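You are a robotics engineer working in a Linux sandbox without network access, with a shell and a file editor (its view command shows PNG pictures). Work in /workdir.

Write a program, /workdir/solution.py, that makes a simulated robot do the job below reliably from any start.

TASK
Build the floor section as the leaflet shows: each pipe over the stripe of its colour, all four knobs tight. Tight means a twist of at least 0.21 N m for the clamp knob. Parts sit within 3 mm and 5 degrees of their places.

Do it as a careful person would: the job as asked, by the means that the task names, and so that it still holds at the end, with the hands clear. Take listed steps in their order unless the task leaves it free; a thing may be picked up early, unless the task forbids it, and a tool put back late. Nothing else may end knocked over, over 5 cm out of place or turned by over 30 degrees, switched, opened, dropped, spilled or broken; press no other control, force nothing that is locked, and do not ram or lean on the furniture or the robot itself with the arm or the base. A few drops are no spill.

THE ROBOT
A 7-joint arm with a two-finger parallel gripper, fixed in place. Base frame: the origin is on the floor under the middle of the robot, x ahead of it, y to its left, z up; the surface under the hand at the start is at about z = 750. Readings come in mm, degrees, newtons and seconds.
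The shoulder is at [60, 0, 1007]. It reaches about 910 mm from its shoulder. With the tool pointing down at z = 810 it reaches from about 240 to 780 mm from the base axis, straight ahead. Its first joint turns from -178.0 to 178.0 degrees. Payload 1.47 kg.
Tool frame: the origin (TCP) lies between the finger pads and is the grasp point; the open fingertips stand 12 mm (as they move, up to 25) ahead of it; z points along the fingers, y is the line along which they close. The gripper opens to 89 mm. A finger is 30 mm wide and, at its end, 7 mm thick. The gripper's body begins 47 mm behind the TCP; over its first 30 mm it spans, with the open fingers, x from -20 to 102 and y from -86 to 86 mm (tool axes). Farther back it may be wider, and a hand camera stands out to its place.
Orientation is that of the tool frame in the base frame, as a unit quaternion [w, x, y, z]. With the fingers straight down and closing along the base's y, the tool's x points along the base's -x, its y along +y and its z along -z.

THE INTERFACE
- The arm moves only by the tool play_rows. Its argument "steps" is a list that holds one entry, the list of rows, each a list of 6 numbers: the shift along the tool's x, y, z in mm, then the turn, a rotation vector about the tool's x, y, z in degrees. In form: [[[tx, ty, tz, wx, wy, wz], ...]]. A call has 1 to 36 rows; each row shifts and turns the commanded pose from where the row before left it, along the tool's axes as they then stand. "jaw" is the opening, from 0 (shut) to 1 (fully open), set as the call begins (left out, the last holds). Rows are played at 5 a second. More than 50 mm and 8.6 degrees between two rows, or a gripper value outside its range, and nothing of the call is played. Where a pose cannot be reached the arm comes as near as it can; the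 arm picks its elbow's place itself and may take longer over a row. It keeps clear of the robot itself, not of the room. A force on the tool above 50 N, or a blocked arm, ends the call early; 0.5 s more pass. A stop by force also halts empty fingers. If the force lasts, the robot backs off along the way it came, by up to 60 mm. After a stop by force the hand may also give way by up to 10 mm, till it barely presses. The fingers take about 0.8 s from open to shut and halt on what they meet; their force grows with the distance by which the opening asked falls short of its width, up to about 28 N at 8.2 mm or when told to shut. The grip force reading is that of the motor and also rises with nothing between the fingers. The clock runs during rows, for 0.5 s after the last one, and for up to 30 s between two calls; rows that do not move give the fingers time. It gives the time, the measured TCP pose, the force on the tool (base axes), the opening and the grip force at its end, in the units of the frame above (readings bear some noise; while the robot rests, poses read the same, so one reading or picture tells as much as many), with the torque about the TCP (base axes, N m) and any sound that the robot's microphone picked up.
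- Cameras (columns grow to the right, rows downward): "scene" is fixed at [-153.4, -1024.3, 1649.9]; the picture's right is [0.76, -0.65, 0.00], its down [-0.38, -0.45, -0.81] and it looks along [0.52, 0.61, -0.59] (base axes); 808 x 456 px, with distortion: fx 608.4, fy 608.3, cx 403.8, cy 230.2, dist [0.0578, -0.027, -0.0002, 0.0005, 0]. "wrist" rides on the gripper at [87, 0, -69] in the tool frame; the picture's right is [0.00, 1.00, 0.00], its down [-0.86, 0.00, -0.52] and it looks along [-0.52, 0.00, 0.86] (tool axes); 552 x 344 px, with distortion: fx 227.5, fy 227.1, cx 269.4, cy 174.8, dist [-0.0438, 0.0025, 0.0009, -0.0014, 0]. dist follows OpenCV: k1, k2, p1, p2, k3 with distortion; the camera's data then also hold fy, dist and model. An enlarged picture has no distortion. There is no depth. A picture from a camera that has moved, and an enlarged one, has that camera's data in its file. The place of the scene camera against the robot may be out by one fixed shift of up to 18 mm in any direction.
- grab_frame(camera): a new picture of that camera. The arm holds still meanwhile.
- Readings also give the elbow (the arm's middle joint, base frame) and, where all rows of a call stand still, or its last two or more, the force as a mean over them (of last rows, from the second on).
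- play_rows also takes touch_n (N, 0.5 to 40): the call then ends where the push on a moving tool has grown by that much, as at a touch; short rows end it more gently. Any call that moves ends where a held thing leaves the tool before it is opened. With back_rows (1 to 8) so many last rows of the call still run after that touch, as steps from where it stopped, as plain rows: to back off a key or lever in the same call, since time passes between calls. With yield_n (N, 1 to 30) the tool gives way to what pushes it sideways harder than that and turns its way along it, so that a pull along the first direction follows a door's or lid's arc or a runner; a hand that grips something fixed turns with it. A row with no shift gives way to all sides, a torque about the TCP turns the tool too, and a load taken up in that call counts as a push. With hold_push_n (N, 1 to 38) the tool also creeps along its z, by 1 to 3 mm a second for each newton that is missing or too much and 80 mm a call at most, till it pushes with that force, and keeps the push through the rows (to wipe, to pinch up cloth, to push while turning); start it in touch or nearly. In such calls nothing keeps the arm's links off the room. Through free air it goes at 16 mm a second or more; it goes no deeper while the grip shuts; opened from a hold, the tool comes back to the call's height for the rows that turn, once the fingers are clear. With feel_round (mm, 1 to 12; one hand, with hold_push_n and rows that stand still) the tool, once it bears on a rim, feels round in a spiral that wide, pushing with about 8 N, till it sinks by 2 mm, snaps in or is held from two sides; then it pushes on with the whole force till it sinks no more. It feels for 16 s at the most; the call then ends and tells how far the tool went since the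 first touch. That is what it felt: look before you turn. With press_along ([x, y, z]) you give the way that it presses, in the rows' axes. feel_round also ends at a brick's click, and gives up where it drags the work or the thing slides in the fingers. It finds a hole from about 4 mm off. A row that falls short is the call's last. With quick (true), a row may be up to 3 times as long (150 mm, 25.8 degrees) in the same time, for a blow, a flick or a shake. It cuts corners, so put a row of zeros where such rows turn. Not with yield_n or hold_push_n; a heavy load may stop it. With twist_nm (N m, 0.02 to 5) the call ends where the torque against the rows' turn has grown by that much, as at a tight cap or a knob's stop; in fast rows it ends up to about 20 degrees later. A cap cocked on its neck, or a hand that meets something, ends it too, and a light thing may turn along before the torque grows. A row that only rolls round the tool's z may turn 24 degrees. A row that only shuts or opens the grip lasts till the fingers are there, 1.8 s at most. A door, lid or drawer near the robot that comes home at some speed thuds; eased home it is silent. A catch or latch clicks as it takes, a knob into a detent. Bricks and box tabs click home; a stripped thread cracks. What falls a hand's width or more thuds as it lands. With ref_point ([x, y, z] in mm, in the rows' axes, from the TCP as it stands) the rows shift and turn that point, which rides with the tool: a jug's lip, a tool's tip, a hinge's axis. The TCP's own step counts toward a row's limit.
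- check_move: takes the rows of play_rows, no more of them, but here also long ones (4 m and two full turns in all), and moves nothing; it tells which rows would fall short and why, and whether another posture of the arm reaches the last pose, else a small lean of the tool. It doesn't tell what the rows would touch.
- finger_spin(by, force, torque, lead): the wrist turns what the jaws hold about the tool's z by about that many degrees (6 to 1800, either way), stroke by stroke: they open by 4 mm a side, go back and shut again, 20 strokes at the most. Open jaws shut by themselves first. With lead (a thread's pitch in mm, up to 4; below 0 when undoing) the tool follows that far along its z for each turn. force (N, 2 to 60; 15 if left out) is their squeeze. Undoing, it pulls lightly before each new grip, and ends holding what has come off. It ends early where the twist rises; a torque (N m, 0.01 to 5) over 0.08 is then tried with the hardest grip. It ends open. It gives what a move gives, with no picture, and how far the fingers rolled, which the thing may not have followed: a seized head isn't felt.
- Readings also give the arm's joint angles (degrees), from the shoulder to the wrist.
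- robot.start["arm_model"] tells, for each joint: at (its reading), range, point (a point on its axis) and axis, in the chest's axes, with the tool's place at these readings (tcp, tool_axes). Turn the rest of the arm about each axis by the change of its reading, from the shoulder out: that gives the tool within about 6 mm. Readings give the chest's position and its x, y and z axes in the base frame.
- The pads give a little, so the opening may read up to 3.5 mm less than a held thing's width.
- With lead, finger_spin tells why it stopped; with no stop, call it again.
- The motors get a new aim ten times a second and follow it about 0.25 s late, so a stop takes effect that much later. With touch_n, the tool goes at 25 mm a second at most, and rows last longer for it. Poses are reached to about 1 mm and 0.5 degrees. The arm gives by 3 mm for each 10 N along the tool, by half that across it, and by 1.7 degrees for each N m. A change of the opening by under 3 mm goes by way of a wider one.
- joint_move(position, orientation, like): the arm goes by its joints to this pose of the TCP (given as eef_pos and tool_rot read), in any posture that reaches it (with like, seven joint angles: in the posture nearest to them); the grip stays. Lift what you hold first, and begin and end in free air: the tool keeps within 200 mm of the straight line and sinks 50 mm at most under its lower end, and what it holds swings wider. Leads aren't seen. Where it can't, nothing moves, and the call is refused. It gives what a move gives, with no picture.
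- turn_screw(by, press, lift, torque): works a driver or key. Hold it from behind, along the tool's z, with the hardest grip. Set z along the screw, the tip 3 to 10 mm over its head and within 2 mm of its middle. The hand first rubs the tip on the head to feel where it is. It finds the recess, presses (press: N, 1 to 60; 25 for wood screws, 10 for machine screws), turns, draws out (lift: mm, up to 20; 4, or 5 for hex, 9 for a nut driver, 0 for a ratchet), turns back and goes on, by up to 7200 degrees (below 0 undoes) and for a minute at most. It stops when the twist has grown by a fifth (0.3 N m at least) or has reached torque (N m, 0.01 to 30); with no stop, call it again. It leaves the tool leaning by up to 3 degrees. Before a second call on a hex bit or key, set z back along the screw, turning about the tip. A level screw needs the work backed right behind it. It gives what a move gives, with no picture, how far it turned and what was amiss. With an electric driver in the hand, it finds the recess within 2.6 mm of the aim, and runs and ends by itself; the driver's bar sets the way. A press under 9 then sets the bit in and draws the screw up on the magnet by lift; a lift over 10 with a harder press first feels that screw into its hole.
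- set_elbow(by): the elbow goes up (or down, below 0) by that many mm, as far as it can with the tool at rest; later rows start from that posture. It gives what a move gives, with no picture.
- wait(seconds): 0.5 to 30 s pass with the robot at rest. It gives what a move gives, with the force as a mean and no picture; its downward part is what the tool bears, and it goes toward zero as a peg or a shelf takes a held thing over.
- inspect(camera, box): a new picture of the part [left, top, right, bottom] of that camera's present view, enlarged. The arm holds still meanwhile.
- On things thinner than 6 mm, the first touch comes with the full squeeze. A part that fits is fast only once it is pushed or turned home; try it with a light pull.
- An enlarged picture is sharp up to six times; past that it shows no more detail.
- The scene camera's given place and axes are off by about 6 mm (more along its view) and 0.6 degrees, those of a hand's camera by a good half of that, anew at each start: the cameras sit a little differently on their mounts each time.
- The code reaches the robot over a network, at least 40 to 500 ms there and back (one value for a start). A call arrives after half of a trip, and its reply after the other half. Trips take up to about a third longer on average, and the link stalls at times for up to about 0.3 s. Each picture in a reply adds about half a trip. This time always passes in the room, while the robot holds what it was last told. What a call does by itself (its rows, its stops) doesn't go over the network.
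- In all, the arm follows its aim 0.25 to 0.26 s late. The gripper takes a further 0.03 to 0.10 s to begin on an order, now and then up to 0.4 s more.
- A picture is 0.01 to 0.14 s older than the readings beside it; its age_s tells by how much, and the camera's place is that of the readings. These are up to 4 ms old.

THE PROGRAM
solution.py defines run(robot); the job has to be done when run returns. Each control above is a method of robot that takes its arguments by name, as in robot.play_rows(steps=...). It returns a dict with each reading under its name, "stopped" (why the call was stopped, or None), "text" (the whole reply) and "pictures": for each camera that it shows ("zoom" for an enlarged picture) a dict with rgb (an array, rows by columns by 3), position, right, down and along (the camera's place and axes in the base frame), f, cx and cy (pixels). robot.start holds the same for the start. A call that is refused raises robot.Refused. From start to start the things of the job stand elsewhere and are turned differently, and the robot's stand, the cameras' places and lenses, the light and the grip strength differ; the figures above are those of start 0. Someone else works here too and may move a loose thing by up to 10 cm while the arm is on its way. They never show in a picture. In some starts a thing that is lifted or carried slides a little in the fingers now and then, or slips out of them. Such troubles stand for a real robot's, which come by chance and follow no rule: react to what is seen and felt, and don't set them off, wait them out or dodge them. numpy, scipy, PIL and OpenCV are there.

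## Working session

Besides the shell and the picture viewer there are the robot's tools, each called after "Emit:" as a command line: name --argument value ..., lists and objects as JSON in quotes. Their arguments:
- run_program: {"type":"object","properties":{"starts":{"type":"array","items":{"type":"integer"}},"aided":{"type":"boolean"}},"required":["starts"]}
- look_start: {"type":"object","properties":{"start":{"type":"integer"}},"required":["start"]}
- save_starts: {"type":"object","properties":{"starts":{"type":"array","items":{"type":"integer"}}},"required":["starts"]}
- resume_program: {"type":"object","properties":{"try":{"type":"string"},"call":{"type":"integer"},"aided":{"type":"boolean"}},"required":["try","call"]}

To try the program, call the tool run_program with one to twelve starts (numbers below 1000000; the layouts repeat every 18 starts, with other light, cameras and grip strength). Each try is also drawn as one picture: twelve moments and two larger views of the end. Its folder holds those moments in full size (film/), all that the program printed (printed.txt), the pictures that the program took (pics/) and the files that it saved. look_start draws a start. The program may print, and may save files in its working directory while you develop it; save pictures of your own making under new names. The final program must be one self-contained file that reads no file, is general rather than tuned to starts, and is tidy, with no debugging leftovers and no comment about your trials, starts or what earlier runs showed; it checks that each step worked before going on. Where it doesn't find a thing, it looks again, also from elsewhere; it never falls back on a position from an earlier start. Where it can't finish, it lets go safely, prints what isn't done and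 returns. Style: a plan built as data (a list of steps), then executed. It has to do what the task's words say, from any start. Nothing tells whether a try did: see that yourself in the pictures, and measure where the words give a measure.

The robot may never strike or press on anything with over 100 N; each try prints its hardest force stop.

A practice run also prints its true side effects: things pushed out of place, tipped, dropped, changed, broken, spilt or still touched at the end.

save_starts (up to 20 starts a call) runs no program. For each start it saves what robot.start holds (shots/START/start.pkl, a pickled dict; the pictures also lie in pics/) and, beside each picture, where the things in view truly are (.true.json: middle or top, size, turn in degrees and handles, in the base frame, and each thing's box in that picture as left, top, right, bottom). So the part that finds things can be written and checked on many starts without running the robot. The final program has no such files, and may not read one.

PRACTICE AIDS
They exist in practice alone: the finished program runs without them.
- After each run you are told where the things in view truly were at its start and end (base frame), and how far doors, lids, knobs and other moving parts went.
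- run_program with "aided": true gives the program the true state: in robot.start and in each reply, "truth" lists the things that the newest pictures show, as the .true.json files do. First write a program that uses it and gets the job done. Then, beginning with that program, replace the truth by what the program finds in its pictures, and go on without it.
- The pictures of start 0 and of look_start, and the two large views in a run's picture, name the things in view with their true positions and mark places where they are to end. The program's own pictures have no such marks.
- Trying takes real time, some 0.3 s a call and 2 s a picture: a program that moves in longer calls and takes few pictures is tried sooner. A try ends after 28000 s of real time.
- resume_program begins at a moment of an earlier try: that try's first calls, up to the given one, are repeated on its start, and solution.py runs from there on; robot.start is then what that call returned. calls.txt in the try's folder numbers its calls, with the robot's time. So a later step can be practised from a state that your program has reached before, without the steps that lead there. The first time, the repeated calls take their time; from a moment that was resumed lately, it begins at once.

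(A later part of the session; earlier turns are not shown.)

```bash
cd /workdir && ls && wc -l src/*.py && cat exp/build.sh && cat src/00_head.py src/10_arm.py
```

```text
__pycache__
exp
pics
runs
shots
solution.py
src
start0
  138 src/00_head.py
  172 src/10_arm.py
  227 src/20_vision.py
  120 src/30_parts.py
  192 src/35_find.py
  245 src/40_scene.py
  229 src/50_rig.py
  312 src/60_build.py
 1635 total
cd /workdir; cat src/*.py "$@" > solution.py; python3 -m py_compile solution.py
"""Builds the floor section: dowels, joists, pipes, guards, battens and clamp knobs.

The hand camera is calibrated on the stripes of the base, the table is surveyed, and a plan
(a list of steps, one for each part) is built and carried out. Lengths are mm, angles degrees.
"""
import copy
import functools
import itertools
import math
from dataclasses import dataclass, field

import cv2
import numpy as np
from scipy.optimize import least_squares
from scipy.spatial import ConvexHull
from scipy.spatial.transform import Rotation

UP = np.array([0.0, 0.0, 1.0])


class Trouble(Exception):
    """An attempt went wrong; the message says what was seen or felt."""


# ----------------------------------------------------------------------------- geometry

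def frame(position=(0, 0, 0), rotation=np.eye(3)):
    result = np.eye(4)
    result[:3, :3], result[:3, 3] = rotation, position
    return result


def turn(vector):
    """The rotation matrix of a rotation vector in degrees."""
    return cv2.Rodrigues(np.radians(np.asarray(vector, float)))[0]


def turn_of(rotation):
    return Rotation.from_matrix(rotation).as_rotvec(degrees=True)


def level(position, yaw=0.0):
    return frame(position, turn([0, 0, yaw]))


def pointing(heading, tilt=0.0):
    """Tool axes: fingers down, camera toward `heading`, leaning by `tilt` toward the camera."""
    return turn([0, 0, heading]) @ np.diag([1.0, -1.0, -1.0]) @ turn([0, tilt, 0])


def shifted(pose, vector):
    return frame(pose[:3, 3] + vector, pose[:3, :3])


def apply(pose, points):
    return np.asarray(points, float) @ pose[:3, :3].T + pose[:3, 3]


def inverse(pose):
    return frame(-pose[:3, 3] @ pose[:3, :3], pose[:3, :3].T)


def yaw_of(pose):
    return math.degrees(math.atan2(pose[1, 0], pose[0, 0]))


def wrap(angle, period=360.0):
    return (angle + period / 2) % period - period / 2


def length(vector):
    return float(np.linalg.norm(vector))


def unit(vectors):
    return vectors / np.maximum(np.linalg.norm(vectors, axis=-1, keepdims=True), 1e-9)


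def apart(a, b):
    """The horizontal distance between two poses."""
    return length(a[:2, 3] - b[:2, 3])


def corners(low, high):
    return np.array(list(itertools.product(*zip(low, high))), float)


def ring(radius, z, middle=(0, 0), count=24):
    """A closed anticlockwise circle."""
    angle = np.linspace(0, 2 * math.pi, count + 1)
    return np.c_[middle[0] + radius * np.cos(angle), middle[1] + radius * np.sin(angle), 0 * angle + z]


def rectangle(x0, x1, y0, y1, z):
    """A closed anticlockwise rectangle."""
    return np.array([[x0, y0, z], [x1, y0, z], [x1, y1, z], [x0, y1, z], [x0, y0, z]], float)


def shell(low, high, spacing):
    """Points all over the faces of a block."""
    lines = [np.linspace(a, b, math.ceil((b - a) / spacing) + 1) for a, b in zip(low, high)]
    grid = np.stack(np.meshgrid(*lines), axis=-1).reshape(-1, 3)
    return grid[((grid == low) | (grid == high)).any(axis=1)]


class Box:
    """A solid block, from `low` to `high` in the axes of `pose`."""

    def __init__(self, pose, low, high):
        self.pose = pose @ frame(np.add(low, high) / 2)
        self.half = np.subtract(high, low) / 2
        self.corners = apply(pose, corners(low, high))
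        self.low, self.high = self.corners.min(axis=0), self.corners.max(axis=0)

    def distance(self, points):
        """Signed distances of points from the surface."""
        out = np.abs(apply(inverse(self.pose), points)) - self.half
        return np.linalg.norm(np.maximum(out, 0), axis=-1) + np.minimum(out.max(axis=-1), 0)

    def hides(self, eye, points):
        back = inverse(self.pose)
        start = apply(back, eye)
        ray = apply(back, points) - start + 1e-9
        one, two = (-self.half - start) / ray, (self.half - start) / ray
        enter, leave = np.minimum(one, two).max(axis=-1), np.maximum(one, two).min(axis=-1)
        return (enter < leave) & (enter < 0.99) & (leave > 0)



def clearance(points, boxes, most=25.0):
    """How far each point is from the nearest of the boxes, up to `most`."""
    least = np.full(len(points), float(most))
    low, high = points.min(axis=0) - most, points.max(axis=0) + most
    for box in boxes:
        if (box.low < high).all() and (box.high > low).all():
            near = ((points > box.low - most) & (points < box.high + most)).all(axis=1)
            least[near] = np.minimum(least[near], box.distance(points[near]))
    return least

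# ----------------------------------------------------------------------------- the arm

FULL_OPENING = 89.0
CAMERA = np.array([87.0, 0.0, -69.0])  # its nominal place in the tool's axes


def tip_length(opening):
    """How far the fingertips stand ahead of the TCP; the fingers swing on 55 mm links."""
    sine = 0.645 - (FULL_OPENING - opening) / 110
    return 12 + 55 * (math.sqrt(1 - sine * sine) - 0.764)


def finger_blocks(opening):
    """The fingers and their links as blocks (low corner, high corner) in tool axes, the tips first."""
    gap, tip = opening / 2, tip_length(opening)
    finger = [(10, 7, 4, 0), (15, 7, 42, 3.5), (10, 13.5, 42, 12), (17, 19, 75, 39), (8, 33, 62, 48), (8, 42, 100, 60)]
    return [((-x, min(s * gap, s * (gap + y)), tip - top), (x, max(s * gap, s * (gap + y)), tip - foot))
            for x, y, top, foot in finger for s in (-1, 1)]


BODY_BLOCKS = [((-21, -51, -80), (21, 51, -47)), ((-38, -51, -150), (38, 51, -77)), ((-57, -19, -120), (-30, 19, -77)),
               ((72, -19, -105), (108, 19, -58)), ((30, -9, -140), (80, 9, -85)), ((-46, -46, -300), (46, 46, -150))]


@functools.cache
def hand_points(opening):
    """Points on the fingertips, and points on the rest of the hand."""
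    fingers = finger_blocks(opening)
    return (np.vstack([shell(*block, 4) for block in fingers[:6]]),
            np.vstack([shell(*block, 10) for block in fingers[6:] + BODY_BLOCKS[:-1]] + [shell(*BODY_BLOCKS[-1], 20)]))


class Chain:
    """The kinematics of the arm, with the elbow kept up."""

    def __init__(self, start):
        model = start["arm_model"]
        chest = frame(start["chest position"], np.transpose(start["chest axes"]))
        self.zero, self.limits = np.array(model["at"]), np.array(model["range"]) + [3, -3]
        self.points = apply(chest, model["point"])
        self.axes = unit(np.array(model["axis"]) @ chest[:3, :3].T)
        self.tool = chest @ frame(model["tcp"], Rotation.from_matrix(np.transpose(model["tool_axes"])).as_matrix())
        self.shoulder = self.points[0]

    def forward(self, joints):
        """The tool's pose, and a point and the axis of each joint."""
        moved, points, axes = np.eye(4), np.zeros((7, 3)), np.zeros((7, 3))
        for i in range(7):
            points[i], axes[i] = apply(moved, self.points[i]), moved[:3, :3] @ self.axes[i]
            rotation = turn(axes[i] * (joints[i] - self.zero[i]))
            moved = frame(points[i] - rotation @ points[i], rotation) @ moved
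        return moved @ self.tool, points, axes

    def bearing(self, point):
        return math.degrees(math.atan2(point[1] - self.shoulder[1], point[0] - self.shoulder[0]))

    def radius(self, point):
        return length(point[:2] - self.shoulder[:2])

    def polar(self, pose):
        """Radius, bearing, height, heading against the bearing, and the two angles of lean."""
        bearing = self.bearing(pose[:3, 3])
        local = turn([0, 0, -bearing]) @ pose[:3, :3]
        lean = unit(np.cross(local[:, 2], UP)) * math.degrees(math.acos(min(1, -local[2, 2])))
        return np.r_[self.radius(pose[:3, 3]), bearing, pose[2, 3], yaw_of(turn(-lean) @ local), lean[:2]]

    def from_polar(self, polar):
        radius, bearing, z, heading, *lean = polar
        return level([*self.shoulder[:2], z], bearing) @ frame([radius, 0, 0], turn([*lean, 0]) @ pointing(heading))

    def solve(self, pose, seed=None):
        """Joint angles that reach the pose with some room to spare, or None."""
        wrist = apply(pose, [0, 0, -247])
        if length(wrist - self.shoulder) > 730:
            return None
        if seed is None:
            bearing = self.bearing(wrist)
            seed = [bearing, 5, 0, 100, 0, 70, -self.polar(pose)[3]]
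        joints = np.array(seed, float)
        for _ in range(30):
            now, points, axes = self.forward(joints)
            error = np.r_[(pose[:3, 3] - now[:3, 3]) / 5, turn_of(pose[:3, :3] @ now[:3, :3].T), -0.05 * joints[2]]
            if np.abs(error[:6]).max() < 0.1:
                return joints if length(points[4] - self.shoulder) < 642 else None
            slope = np.vstack([np.radians(np.cross(axes, now[:3, 3] - points).T) / 5, axes.T, 0.05 * np.eye(7)[2]])
            step = np.linalg.solve(slope.T @ slope + 1e-3 * np.eye(7), slope.T @ error)
            joints = np.clip(joints + step * min(1, 25 / np.abs(step).max()), *self.limits.T)
        return None


def between(start, goal, stride, swing=8.0):
    """Poses on the straight way to the goal, at most `stride` mm and `swing` degrees apart."""
    shift, rotation = goal[:3, 3] - start[:3, 3], turn_of(goal[:3, :3] @ start[:3, :3].T)
    count = max(1, math.ceil(length(shift) / stride), math.ceil(length(rotation) / swing))
    return [frame(start[:3, 3] + shift * i / count, turn(rotation * i / count) @ start[:3, :3])
            for i in range(1, count + 1)]


def nearest_on(path, pose):
    """The pose on a path of rows that lies nearest to the given one."""
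    poses = [point for a, b in zip(path, path[1:]) for point in [a, *between(a, b, 0.1)]]
    return min(poses, key=lambda point: length(point[:3, 3] - pose[:3, 3]))


class Arm:
    """Plays rows between absolute poses, and keeps the latest readings."""

    def __init__(self, robot):
        self.robot, self.chain = robot, Chain(robot.start)
        self.read(robot.start)
        self.aim = self.pose  # the commanded pose, from which rows count
        self.aim_known = True

    def read(self, reply):
        w, x, y, z = reply["tool_rot"]
        self.pose = frame(reply["eef_pos"], Rotation.from_quat([x, y, z, w]).as_matrix())
        self.joints, self.opening = np.array(reply["joint angles"]), reply["opening"]
        self.force = np.array(reply.get("mean force", reply["force"]))
        self.stopped, self.text = reply["stopped"], reply["text"]

    @staticmethod
    def rows(path):
        steps = [inverse(a) @ b for a, b in zip(path, path[1:])]
        return [[round(float(value), 4) for value in np.r_[step[:3, 3], turn_of(step[:3, :3])]] for step in steps]

    def play(self, poses, opening=None, **options):
        """Plays the poses as rows. True if nothing stopped them."""
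        if opening is not None:
            options["jaw"] = opening / FULL_OPENING
        for first in range(0, len(poses), 36):
            path = [self.aim, *poses[first:first + 36]]
            self.read(self.robot.play_rows(steps=[self.rows(path)], **options))
            if "row's line" in self.text:
                self.aim = nearest_on(path, self.pose)
            elif self.stopped or "hold_push_n" in options:
                self.aim, self.aim_known = self.pose, False
            else:
                self.aim = path[-1]
            if self.stopped:
                return False
        return True

    def move(self, goal, stride=45.0, **options):
        return self.play(between(self.aim, goal, stride), **options)

    def home_in(self, goal):
        """Nudges the aim till the tool is where it should be, to a few tenths of a mm."""
        for _ in range(3):
            miss = inverse(self.pose) @ goal
            if length(miss[:3, 3]) < 0.3 and length(turn_of(miss[:3, :3])) < 0.2:
                return
            self.move(self.aim @ miss, 4)

    def grip(self, opening):
        self.play([self.aim], opening)

    def spin(self, **options):
        self.read(self.robot.finger_spin(**options))
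        self.aim, self.aim_known = self.pose, False

    def jump(self, goal):
        """Goes by the joints, into the posture with the elbow up; the aim is then known again."""
        joints = self.chain.solve(goal)
        if joints is None:
            return
        x, y, z, w = Rotation.from_matrix(goal[:3, :3]).as_quat()
        try:
            self.read(self.robot.joint_move(position=goal[:3, 3].tolist(), orientation=[w, x, y, z], like=joints.tolist()))
        except self.robot.Refused:
            return
        self.aim, self.aim_known = (self.pose, False) if self.stopped else (goal, True)
```

```bash
cd /workdir && cat src/20_vision.py src/30_parts.py
```

```text
# ----------------------------------------------------------------------------- seeing

# Tints: weights on log red, green and blue, by which a part stands out from what is behind it.
LIGHT = np.array([0.4, 0.4, 0.2])
PALE = np.array([1.0, 0.0, 0.0])
GREEN = np.array([0.0, 1.0, 0.0])
WOODY = np.array([1.0, 0.0, -1.0])
RUDDY = np.array([1.0, -1.0, 0.0]) * 1.5
BLUISH = -WOODY
GAMMA = 2.0
FAINT = 0.05  # the least step in tint that counts as an edge


def sample(image, spots):
    """The image at the spots (..., n, 2); NaN outside it."""
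    grid = spots.reshape(-1, spots.shape[-2], 2).astype(np.float32)
    parts = [cv2.remap(image, grid[i:i + 30000], None, cv2.INTER_LINEAR, borderValue=(np.nan,) * 4)
             for i in range(0, len(grid), 30000)]
    return np.concatenate(parts).reshape(spots.shape[:-1] + image.shape[2:])


def camera_axes(picture):
    return Rotation.from_matrix(np.c_[picture["right"], picture["down"], picture["along"]]).as_matrix()


class View:
    """An undistorted picture, with the place of its camera."""

    def __init__(self, picture, mount_error):
        self.given = frame(picture["position"], camera_axes(picture))
        self.focal, self.centre = picture["f"], np.array([picture["cx"], picture["cy"]])
        self.image = cv2.GaussianBlur((picture["rgb"].astype(np.float32) + 12) ** GAMMA, (0, 0), 0.6)
        self.correct(mount_error)

    def correct(self, mount_error):
        self.camera = self.given @ frame(mount_error[:3], turn(mount_error[3:]))
        self.eye = self.camera[:3, 3]

    def project(self, points):
        seen = (points - self.eye) @ self.camera[:3, :3]
        return seen[..., :2] / np.maximum(seen[..., 2:], 1.0) * self.focal + self.centre

    def ground(self, spots, z):
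        """Where the rays through the spots meet the level z."""
        flat = (np.asarray(spots, float) - self.centre) / self.focal
        rays = np.concatenate([flat, np.ones_like(flat[..., :1])], axis=-1) @ self.camera[:3, :3].T
        return self.eye + rays * (z - self.eye[2]) / np.minimum(rays[..., 2:], -0.05)

    def scale(self, point):
        """Pixels for each mm at that point."""
        return self.focal / max((point - self.eye) @ self.camera[:3, 2], 1.0)

    def colour(self, points):
        """The log colour at the points."""
        return np.log(sample(self.image, self.project(np.atleast_2d(points)))) / GAMMA

    def brightness(self):
        return np.nanpercentile(np.log(self.image[::4, ::4]) @ LIGHT, 70) / GAMMA

    def shows(self, point):
        return bool(np.isfinite(self.colour(point)).all())

    def blank(self, points):
        """Ignores what lies behind the convex body with these corners."""
        mask = np.zeros(self.image.shape[:2], np.uint8)
        cv2.fillConvexPoly(mask, cv2.convexHull(np.round(self.project(points)).astype(np.int32)), 1)
        self.image[mask > 0] = np.nan


class Look:
    """How a part shows in pictures: a convex silhouette, and lines on faces that look up.

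    A line is (corners, tint, crease): the part is the stronger in `tint` on the line's left, or in
    `crease` where the side face under the line is in view. With `either`, any step counts.
    """

    def __init__(self, lines=(), body=None, tint=None, either=False, spacing=4.0):
        self.lines, self.body, self.tint, self.either, self.spacing = list(lines), body, tint, either, spacing
        rows = [np.r_[a + (b - a) * t, np.cross(unit(b - a), UP), tint, crease]
                for path, tint, crease in lines for a, b in zip(path, path[1:]) for t in self.steps(a, b)]
        self.marks = np.reshape(rows, (-1, 4, 3))

    def anywhere(self):
        """The same look, for a part in front of things of any colour."""
        look = copy.copy(self)
        look.either = True
        return look

    def steps(self, a, b):
        count = max(1, round(length(b - a) / self.spacing))
        return (np.arange(count) + 0.5) / count

    def edges(self, view, pose):
        """Edge points in the part's axes, their outward normals in the picture, and their tints."""
        points, outward, tints, creases = self.marks.transpose(1, 0, 2)
        toward = apply(inverse(pose), view.eye) - points
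        tints = np.where(((toward * outward).sum(axis=1) > 0.12 * np.abs(toward[:, 2]))[:, None], creases, tints)
        spots = view.project(apply(pose, points))
        along = unit(view.project(apply(pose, points + np.cross(UP, outward))) - spots)
        facing = toward[:, 2] > 0
        found = [(points[facing], (along[:, ::-1] * [-1, 1])[facing], tints[facing])]
        if self.body is not None:
            spots = view.project(apply(pose, self.body))
            order = cv2.convexHull(spots.astype(np.float32), returnPoints=False).ravel()
            scale = view.scale(pose[:3, 3])
            sides = np.roll(spots[order], -1, axis=0) - spots[order]
            lengths = np.linalg.norm(sides, axis=1) / scale
            count = int(np.clip(lengths.sum() / self.spacing, 24, 160))
            reach = np.r_[0, np.cumsum(np.minimum(lengths, 0.14 * lengths.sum()))]  # so that the ends of a long thing count too
            at = np.interp((np.arange(count) + 0.5) / count * reach[-1], reach, np.arange(len(reach)))
            side, share = at.astype(int), (at % 1)[:, None]
            points = self.body[order[side]] * (1 - share) + self.body[np.roll(order, -1)[side]] * share
            found.append((points, unit(sides[side])[:, ::-1] * [1, -1], np.tile(self.tint, (count, 1))))
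        return [np.concatenate(column) for column in zip(*found)]

    def visible(self, view, pose, screens):
        points, normals, tints = self.edges(view, pose)
        world = apply(pose, points)
        keep = np.ones(len(points), bool)
        for box in screens:
            keep &= ~box.hides(view.eye, world)
        return points[keep], normals[keep], tints[keep]

    def contrast(self, view, spots, normals, tints, width, profile=False):
        """The relative step in tint across each edge; along a profile, one brightness serves for all."""
        inner, outer = sample(view.image, spots - normals * width), sample(view.image, spots + normals * width)
        mean = (inner + outer) / 2
        step = (inner - outer) / (mean.mean(axis=0) if profile else mean) / GAMMA
        return np.sqrt((step ** 2).mean(axis=-1)) if self.either else (step * tints).sum(axis=-1)


def nudged(pose, twist, axes=np.eye(3)):
    """The pose shifted and turned about its own middle, along the given axes."""
    return frame(pose[:3, 3] + axes @ twist[:3], turn(axes @ twist[3:]) @ pose[:3, :3])


def sweep(views, look, pose, twists, width, axes=np.eye(3), screens=()):
    """How well the edges of the part fit at each of the twists of the pose, `width` mm being forgiven."""
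    rotations = Rotation.from_rotvec(twists[:, 3:] @ axes.T, degrees=True).as_matrix() @ pose[:3, :3]
    places = pose[:3, 3] + twists[:, :3] @ axes.T
    total, count = np.zeros(len(twists)), np.zeros(len(twists))
    for view in views:
        points, normals, tints = look.visible(view, pose, screens)
        if len(points):
            spots = view.project(points @ rotations.transpose(0, 2, 1) + places[:, None])
            step = look.contrast(view, spots, normals, tints, max(1.2, width * view.scale(pose[:3, 3])))
            total += np.nansum(step / (np.abs(step) + 3 * FAINT), axis=1)
            count += np.isfinite(step).sum(axis=1)
    return total / np.maximum(count, max(0.6 * count.max(), 1))


def lattice(spans, steps):
    """All twists within the spans, so many steps apart."""
    ranges = [np.arange(-round(span / step), round(span / step) + 1) * step for span, step in zip(spans, steps)]
    return np.stack(np.meshgrid(*ranges, indexing="ij"), axis=-1).reshape(-1, 6).astype(float)


def trace(view, look, pose, reach, screens=()):
    """Finds the part's edges within `reach` mm of where they are expected.

    Gives the points, their normals, the spots found and whether each edge was there at all.
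    """
    points, normals, tints = look.visible(view, pose, screens)
    if not len(points):
        return points, normals, normals, np.zeros(0, bool)
    scale = view.scale(pose[:3, 3])
    reach, width = max(reach * scale, 2.0), max(1.0, 0.35 * scale)
    offsets = np.linspace(-reach, reach, 2 * min(math.ceil(2 * reach), 30) + 1)
    spots = view.project(apply(pose, points))
    step = look.contrast(view, spots + normals * offsets[:, None, None], normals, tints, width, True).T
    seen = np.isfinite(step).all(axis=1)
    step = np.nan_to_num(step)
    best = (step * (1 - 0.4 * (offsets / reach) ** 2)).argmax(axis=1)
    height = step[np.arange(len(step)), best]
    weight = np.maximum(step - 0.7 * height[:, None], 0) * (np.abs(offsets - offsets[best, None]) <= width + 0.6)
    offset = weight @ offsets / np.maximum(weight.sum(axis=1), 1e-9)
    sharp = (height > FAINT) & (np.minimum(step[:, 0], step[:, -1]) < 0.7 * height)
    sharp &= (best > 0) & (best < len(offsets) - 1)
    return points[seen], normals[seen], (spots + normals * offset[:, None])[seen], sharp[seen]


def misfit(view, pose, traced):
    points, normals, spots, sharp = traced
    return ((view.project(apply(pose, points)) - spots) * normals).sum(axis=1)[sharp]


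@dataclass
class Fit:
    pose: np.ndarray
    support: float  # the share of the edges in view that were found in their places
    count: int      # how many edge points were in view


def settle(views, look, pose, freedom, reach=2.0, axes=np.eye(3), screens=()):
    """Fits the pose to the edges. `freedom` tells how far it is free along and about each axis."""
    freedom = np.asarray(freedom, float)
    free = np.flatnonzero(freedom)
    basis, first, amounts = np.diag(freedom)[:, free], pose, np.zeros(len(free))
    scales = [view.scale(pose[:3, 3]) for view in views]
    slack = [max(0.35, 0.6 / scale) * scale for scale in scales]

    def errors(trial, traces):
        moved = nudged(first, basis @ trial, axes)
        return np.concatenate([misfit(view, moved, traced) / give for view, traced, give in zip(views, traces, slack)])

    for near in (reach, (reach + 1) / 2, 1.0):
        traces = [trace(view, look, pose, near, screens) for view in views]
        for _ in range(4):
            now = errors(amounts, traces)
            slope = np.stack([(errors(amounts + 0.01 * e, traces) - now) / 0.01 for e in np.eye(len(free))], axis=1)
            weighted = slope.T / (1 + (now / near) ** 2) ** 2
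            amounts -= np.linalg.solve(weighted @ slope + 4 * np.eye(len(free)), weighted @ now + 4 * amounts)
        pose = nudged(first, basis @ amounts, axes)
    count = sum(len(traced[0]) for traced in traces)
    return Fit(pose, float((np.abs(errors(amounts, traces)) < 1.8).sum() / max(count, 1)), count)


def locate(views, look, pose, spans, steps, axes=np.eye(3), screens=(), freedom=None):
    """Searches round the pose, then fits the best place."""
    twists = lattice(spans, steps)
    width = max(step for span, step in zip(spans[:3], steps) if span) * 0.7
    scores = [sweep(views, look, pose, some, width, axes, screens) for some in np.array_split(twists, len(twists) // 4000 + 1)]
    best = twists[np.concatenate(scores).argmax()]
    return settle(views, look, nudged(pose, best, axes), spans if freedom is None else freedom,
                  max(1.5, 1.5 * width), axes, screens)



# ----------------------------------------------------------------------------- the kit

TABLE = 750.0  # roughly; the true height is felt
BASE_THICKNESS = 26.0
STUD_HEIGHT = 91.0
JOIST_ROWS = (-125.0, 0.0, 125.0)
BATTEN_ROWS = (68.0, -68.0)
STUDS = [(x, y) for y in BATTEN_ROWS for x in (-60.0, 60.0)]
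STRIPE_ROWS = (-18.0, 18.0)  # red, blue


def cylinder(radius, half, chamfer=0.0):
    return np.vstack([ring(r, s * z) for r, z in ((radius, half - chamfer), (radius - chamfer, half)) for s in (-1, 1)])


def knob_rim(z, inset=0.0):
    angle = np.radians(np.add.outer(np.arange(0, 360, 60), [-14, -7, 0, 7, 14]).ravel())
    radius = np.tile([15.9, 16.75, 17.0, 16.75, 15.9], 6) - inset
    return np.c_[radius * np.cos(angle), radius * np.sin(angle), 0 * angle + z]


def stripes(*tints):
    return Look([(rectangle(-100, 100, y - 6, y + 6, 0), tint, tint) for y, tint in zip(STRIPE_ROWS, tints)], spacing=3.0)


STRIPES, COLOURED_STRIPES = stripes(-GREEN, -GREEN), stripes(RUDDY, BLUISH)
BASE_LINES = STRIPES.lines + [(rectangle(-150, 150, -95, 95, 0), WOODY, LIGHT)]
HOLE = Look([(ring(6.2, -2, count=32)[::-1], LIGHT, LIGHT)])  # in the axes of a seated dowel
STUD_END = Look(body=cylinder(4, 3, 1) - 3 * UP, tint=BLUISH, spacing=1.0)  # in the axes of a seated knob
LEAFLET = Look(body=np.array([[x, y, z] for x, z in ((0, 0), (150, 260)) for y in (-210, 210)], float), tint=BLUISH)


@dataclass(eq=False)
class Kind:
    """A kind of part. Its axes: z up as it stands in the section, x along its greatest width."""
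    name: str
    size: tuple
    look: Look
    shade: tuple            # (tint, least, most): its colour against the table's
    round: bool = False     # about its z
    depth: float = 12.0     # how far the fingertips reach down its sides
    offsets: tuple = (0,)   # where along it the fingers may take hold, the best first
    entry: float = 18.0     # how far above its seat it first meets the section
    drop: float = 0.0       # how far above its seat it may be let go
    props: tuple = (0.0,)   # how far off the table it may be found
    rolls: tuple = (0,)     # how far the hand may roll about its x to take it
    landmark: Look = None   # what it fits into or onto

    def box(self, pose, margin=0.0):
        half = np.divide(self.size, 2) + margin
        return Box(pose, -half, half)

    def turns(self):
        """The turns after which it sits in the same way."""
        yaws = range(0, 360, 15 if self.round else 180)
        flips = (0, 180) if self in (DOWEL, BATTEN) else (0,)
        return [frame(rotation=turn([0, 0, yaw]) @ turn([flip, 0, 0])) for flip in flips for yaw in yaws]


DOWEL = Kind("dowel", (10, 10, 40), Look(body=cylinder(4.8, 20, 1), tint=WOODY, spacing=2.0), (WOODY, 0.2, 1.2),
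             round=True, depth=17, offsets=(11, -11), drop=7, landmark=HOLE)
JOIST = Kind("joist", (186, 38, 63),
             Look([(rectangle(a, b, -18.7, 18.7, 31.5), PALE, PALE) for a, b in ((-92.4, -26.6), (-9.4, 9.4), (26.6, 92.4))]),
             (WOODY, 0.03, 0.7), depth=28, offsets=(0, 35, -35, 65, -65), entry=22)
RED_PIPE, BLUE_PIPE = (
    Kind(name, (320, 16, 16), Look(body=cylinder(8, 160)[:, ::-1], tint=tint, spacing=3.0), (tint, 0.6, 9),
         offsets=(74, -74, 140, -140), entry=17, props=(8, 0), rolls=(0, 12, -12, 24, -24))
    for name, tint in (("red pipe", RUDDY), ("blue pipe", BLUISH)))
GUARD = Kind("guard", (80, 44, 18.5),
             Look([(rectangle(-39.8, 39.8, -21.6, 21.6, 9.25), LIGHT, LIGHT)], either=True, spacing=3.0), (WOODY, -1, 0.3),
             depth=5, offsets=(0, 20, -20), entry=17, drop=2.5)
BATTEN = Kind("batten", (300, 50, 18),
              Look([(rectangle(-149.7, 149.7, -24.75, 24.75, 9), RUDDY, LIGHT)]
                   + [(ring(5.5, 9, (x, 0), 16)[::-1], LIGHT, LIGHT) for x in (-60, 60)], spacing=5.0),
              (RUDDY, 0.2, 1.0), offsets=(0, 25, -25, 90, -90), entry=28)
KNOB = Kind("knob", (33, 33, 20),
            Look([(ring(6.2, 10, count=20), PALE, PALE), (ring(4.05, 10, count=12)[::-1], PALE, PALE)],
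                 body=np.vstack([knob_rim(9.6, 1.5), knob_rim(8.1), knob_rim(-1.9), knob_rim(-3.4, 1.5)]),
                 tint=-LIGHT, spacing=2.0), (LIGHT, -9, 9), round=True, entry=10, drop=7.5, landmark=STUD_END)
HOLDER = Kind("dowel holder", (185, 34, 23), Look([(rectangle(-92.5, 92.5, -17, 17, 11.5), RUDDY, LIGHT)]), (RUDDY, 0.2, 1.2))
KIT = {JOIST: 3, BATTEN: 2, RED_PIPE: 1, BLUE_PIPE: 1, HOLDER: 1, GUARD: 3, KNOB: 4, DOWEL: 6}


@dataclass(eq=False)
class Part:
    kind: Kind
    pose: np.ndarray
    support: float = 1.0
    missed: list = field(default_factory=list)  # tool poses at which a grip failed

    def box(self, margin=0.0):
        return self.kind.box(self.pose, margin)

    def upright(self):
        return self.pose[2, 2] > 0.95


@dataclass(eq=False)
class Step:
    """Does one thing with the part that belongs in a seat, a pose in the axes of the base's top face."""
    action: str
    name: str
    kind: Kind
    seat: np.ndarray


def leaflet_plan():
    """The steps of the leaflet, in its order."""
    holes = [(x, y) for x in JOIST_ROWS for y in (60.0, -60.0)]
    stages = [(DOWEL, [level([x, y, 2]) for x, y in holes]),
              (JOIST, [level([x, 0, 31.5], 90) for x in JOIST_ROWS]),
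              (RED_PIPE, [level([0, STRIPE_ROWS[0], 54])]),
              (BLUE_PIPE, [level([0, STRIPE_ROWS[1], 54])]),
              (GUARD, [level([x, 0, 56], 90) for x in JOIST_ROWS]),
              (BATTEN, [level([0, y, 72]) for y in BATTEN_ROWS]),
              (KNOB, [level([x, y, 91]) for x, y in STUDS])]
    steps = [Step("fit", f"{kind.name} {number}", kind, seat) for kind, seats in stages for number, seat in enumerate(seats, 1)]
    return steps + [Step("tighten", step.name, step.kind, step.seat) for step in steps if step.kind is KNOB]
```

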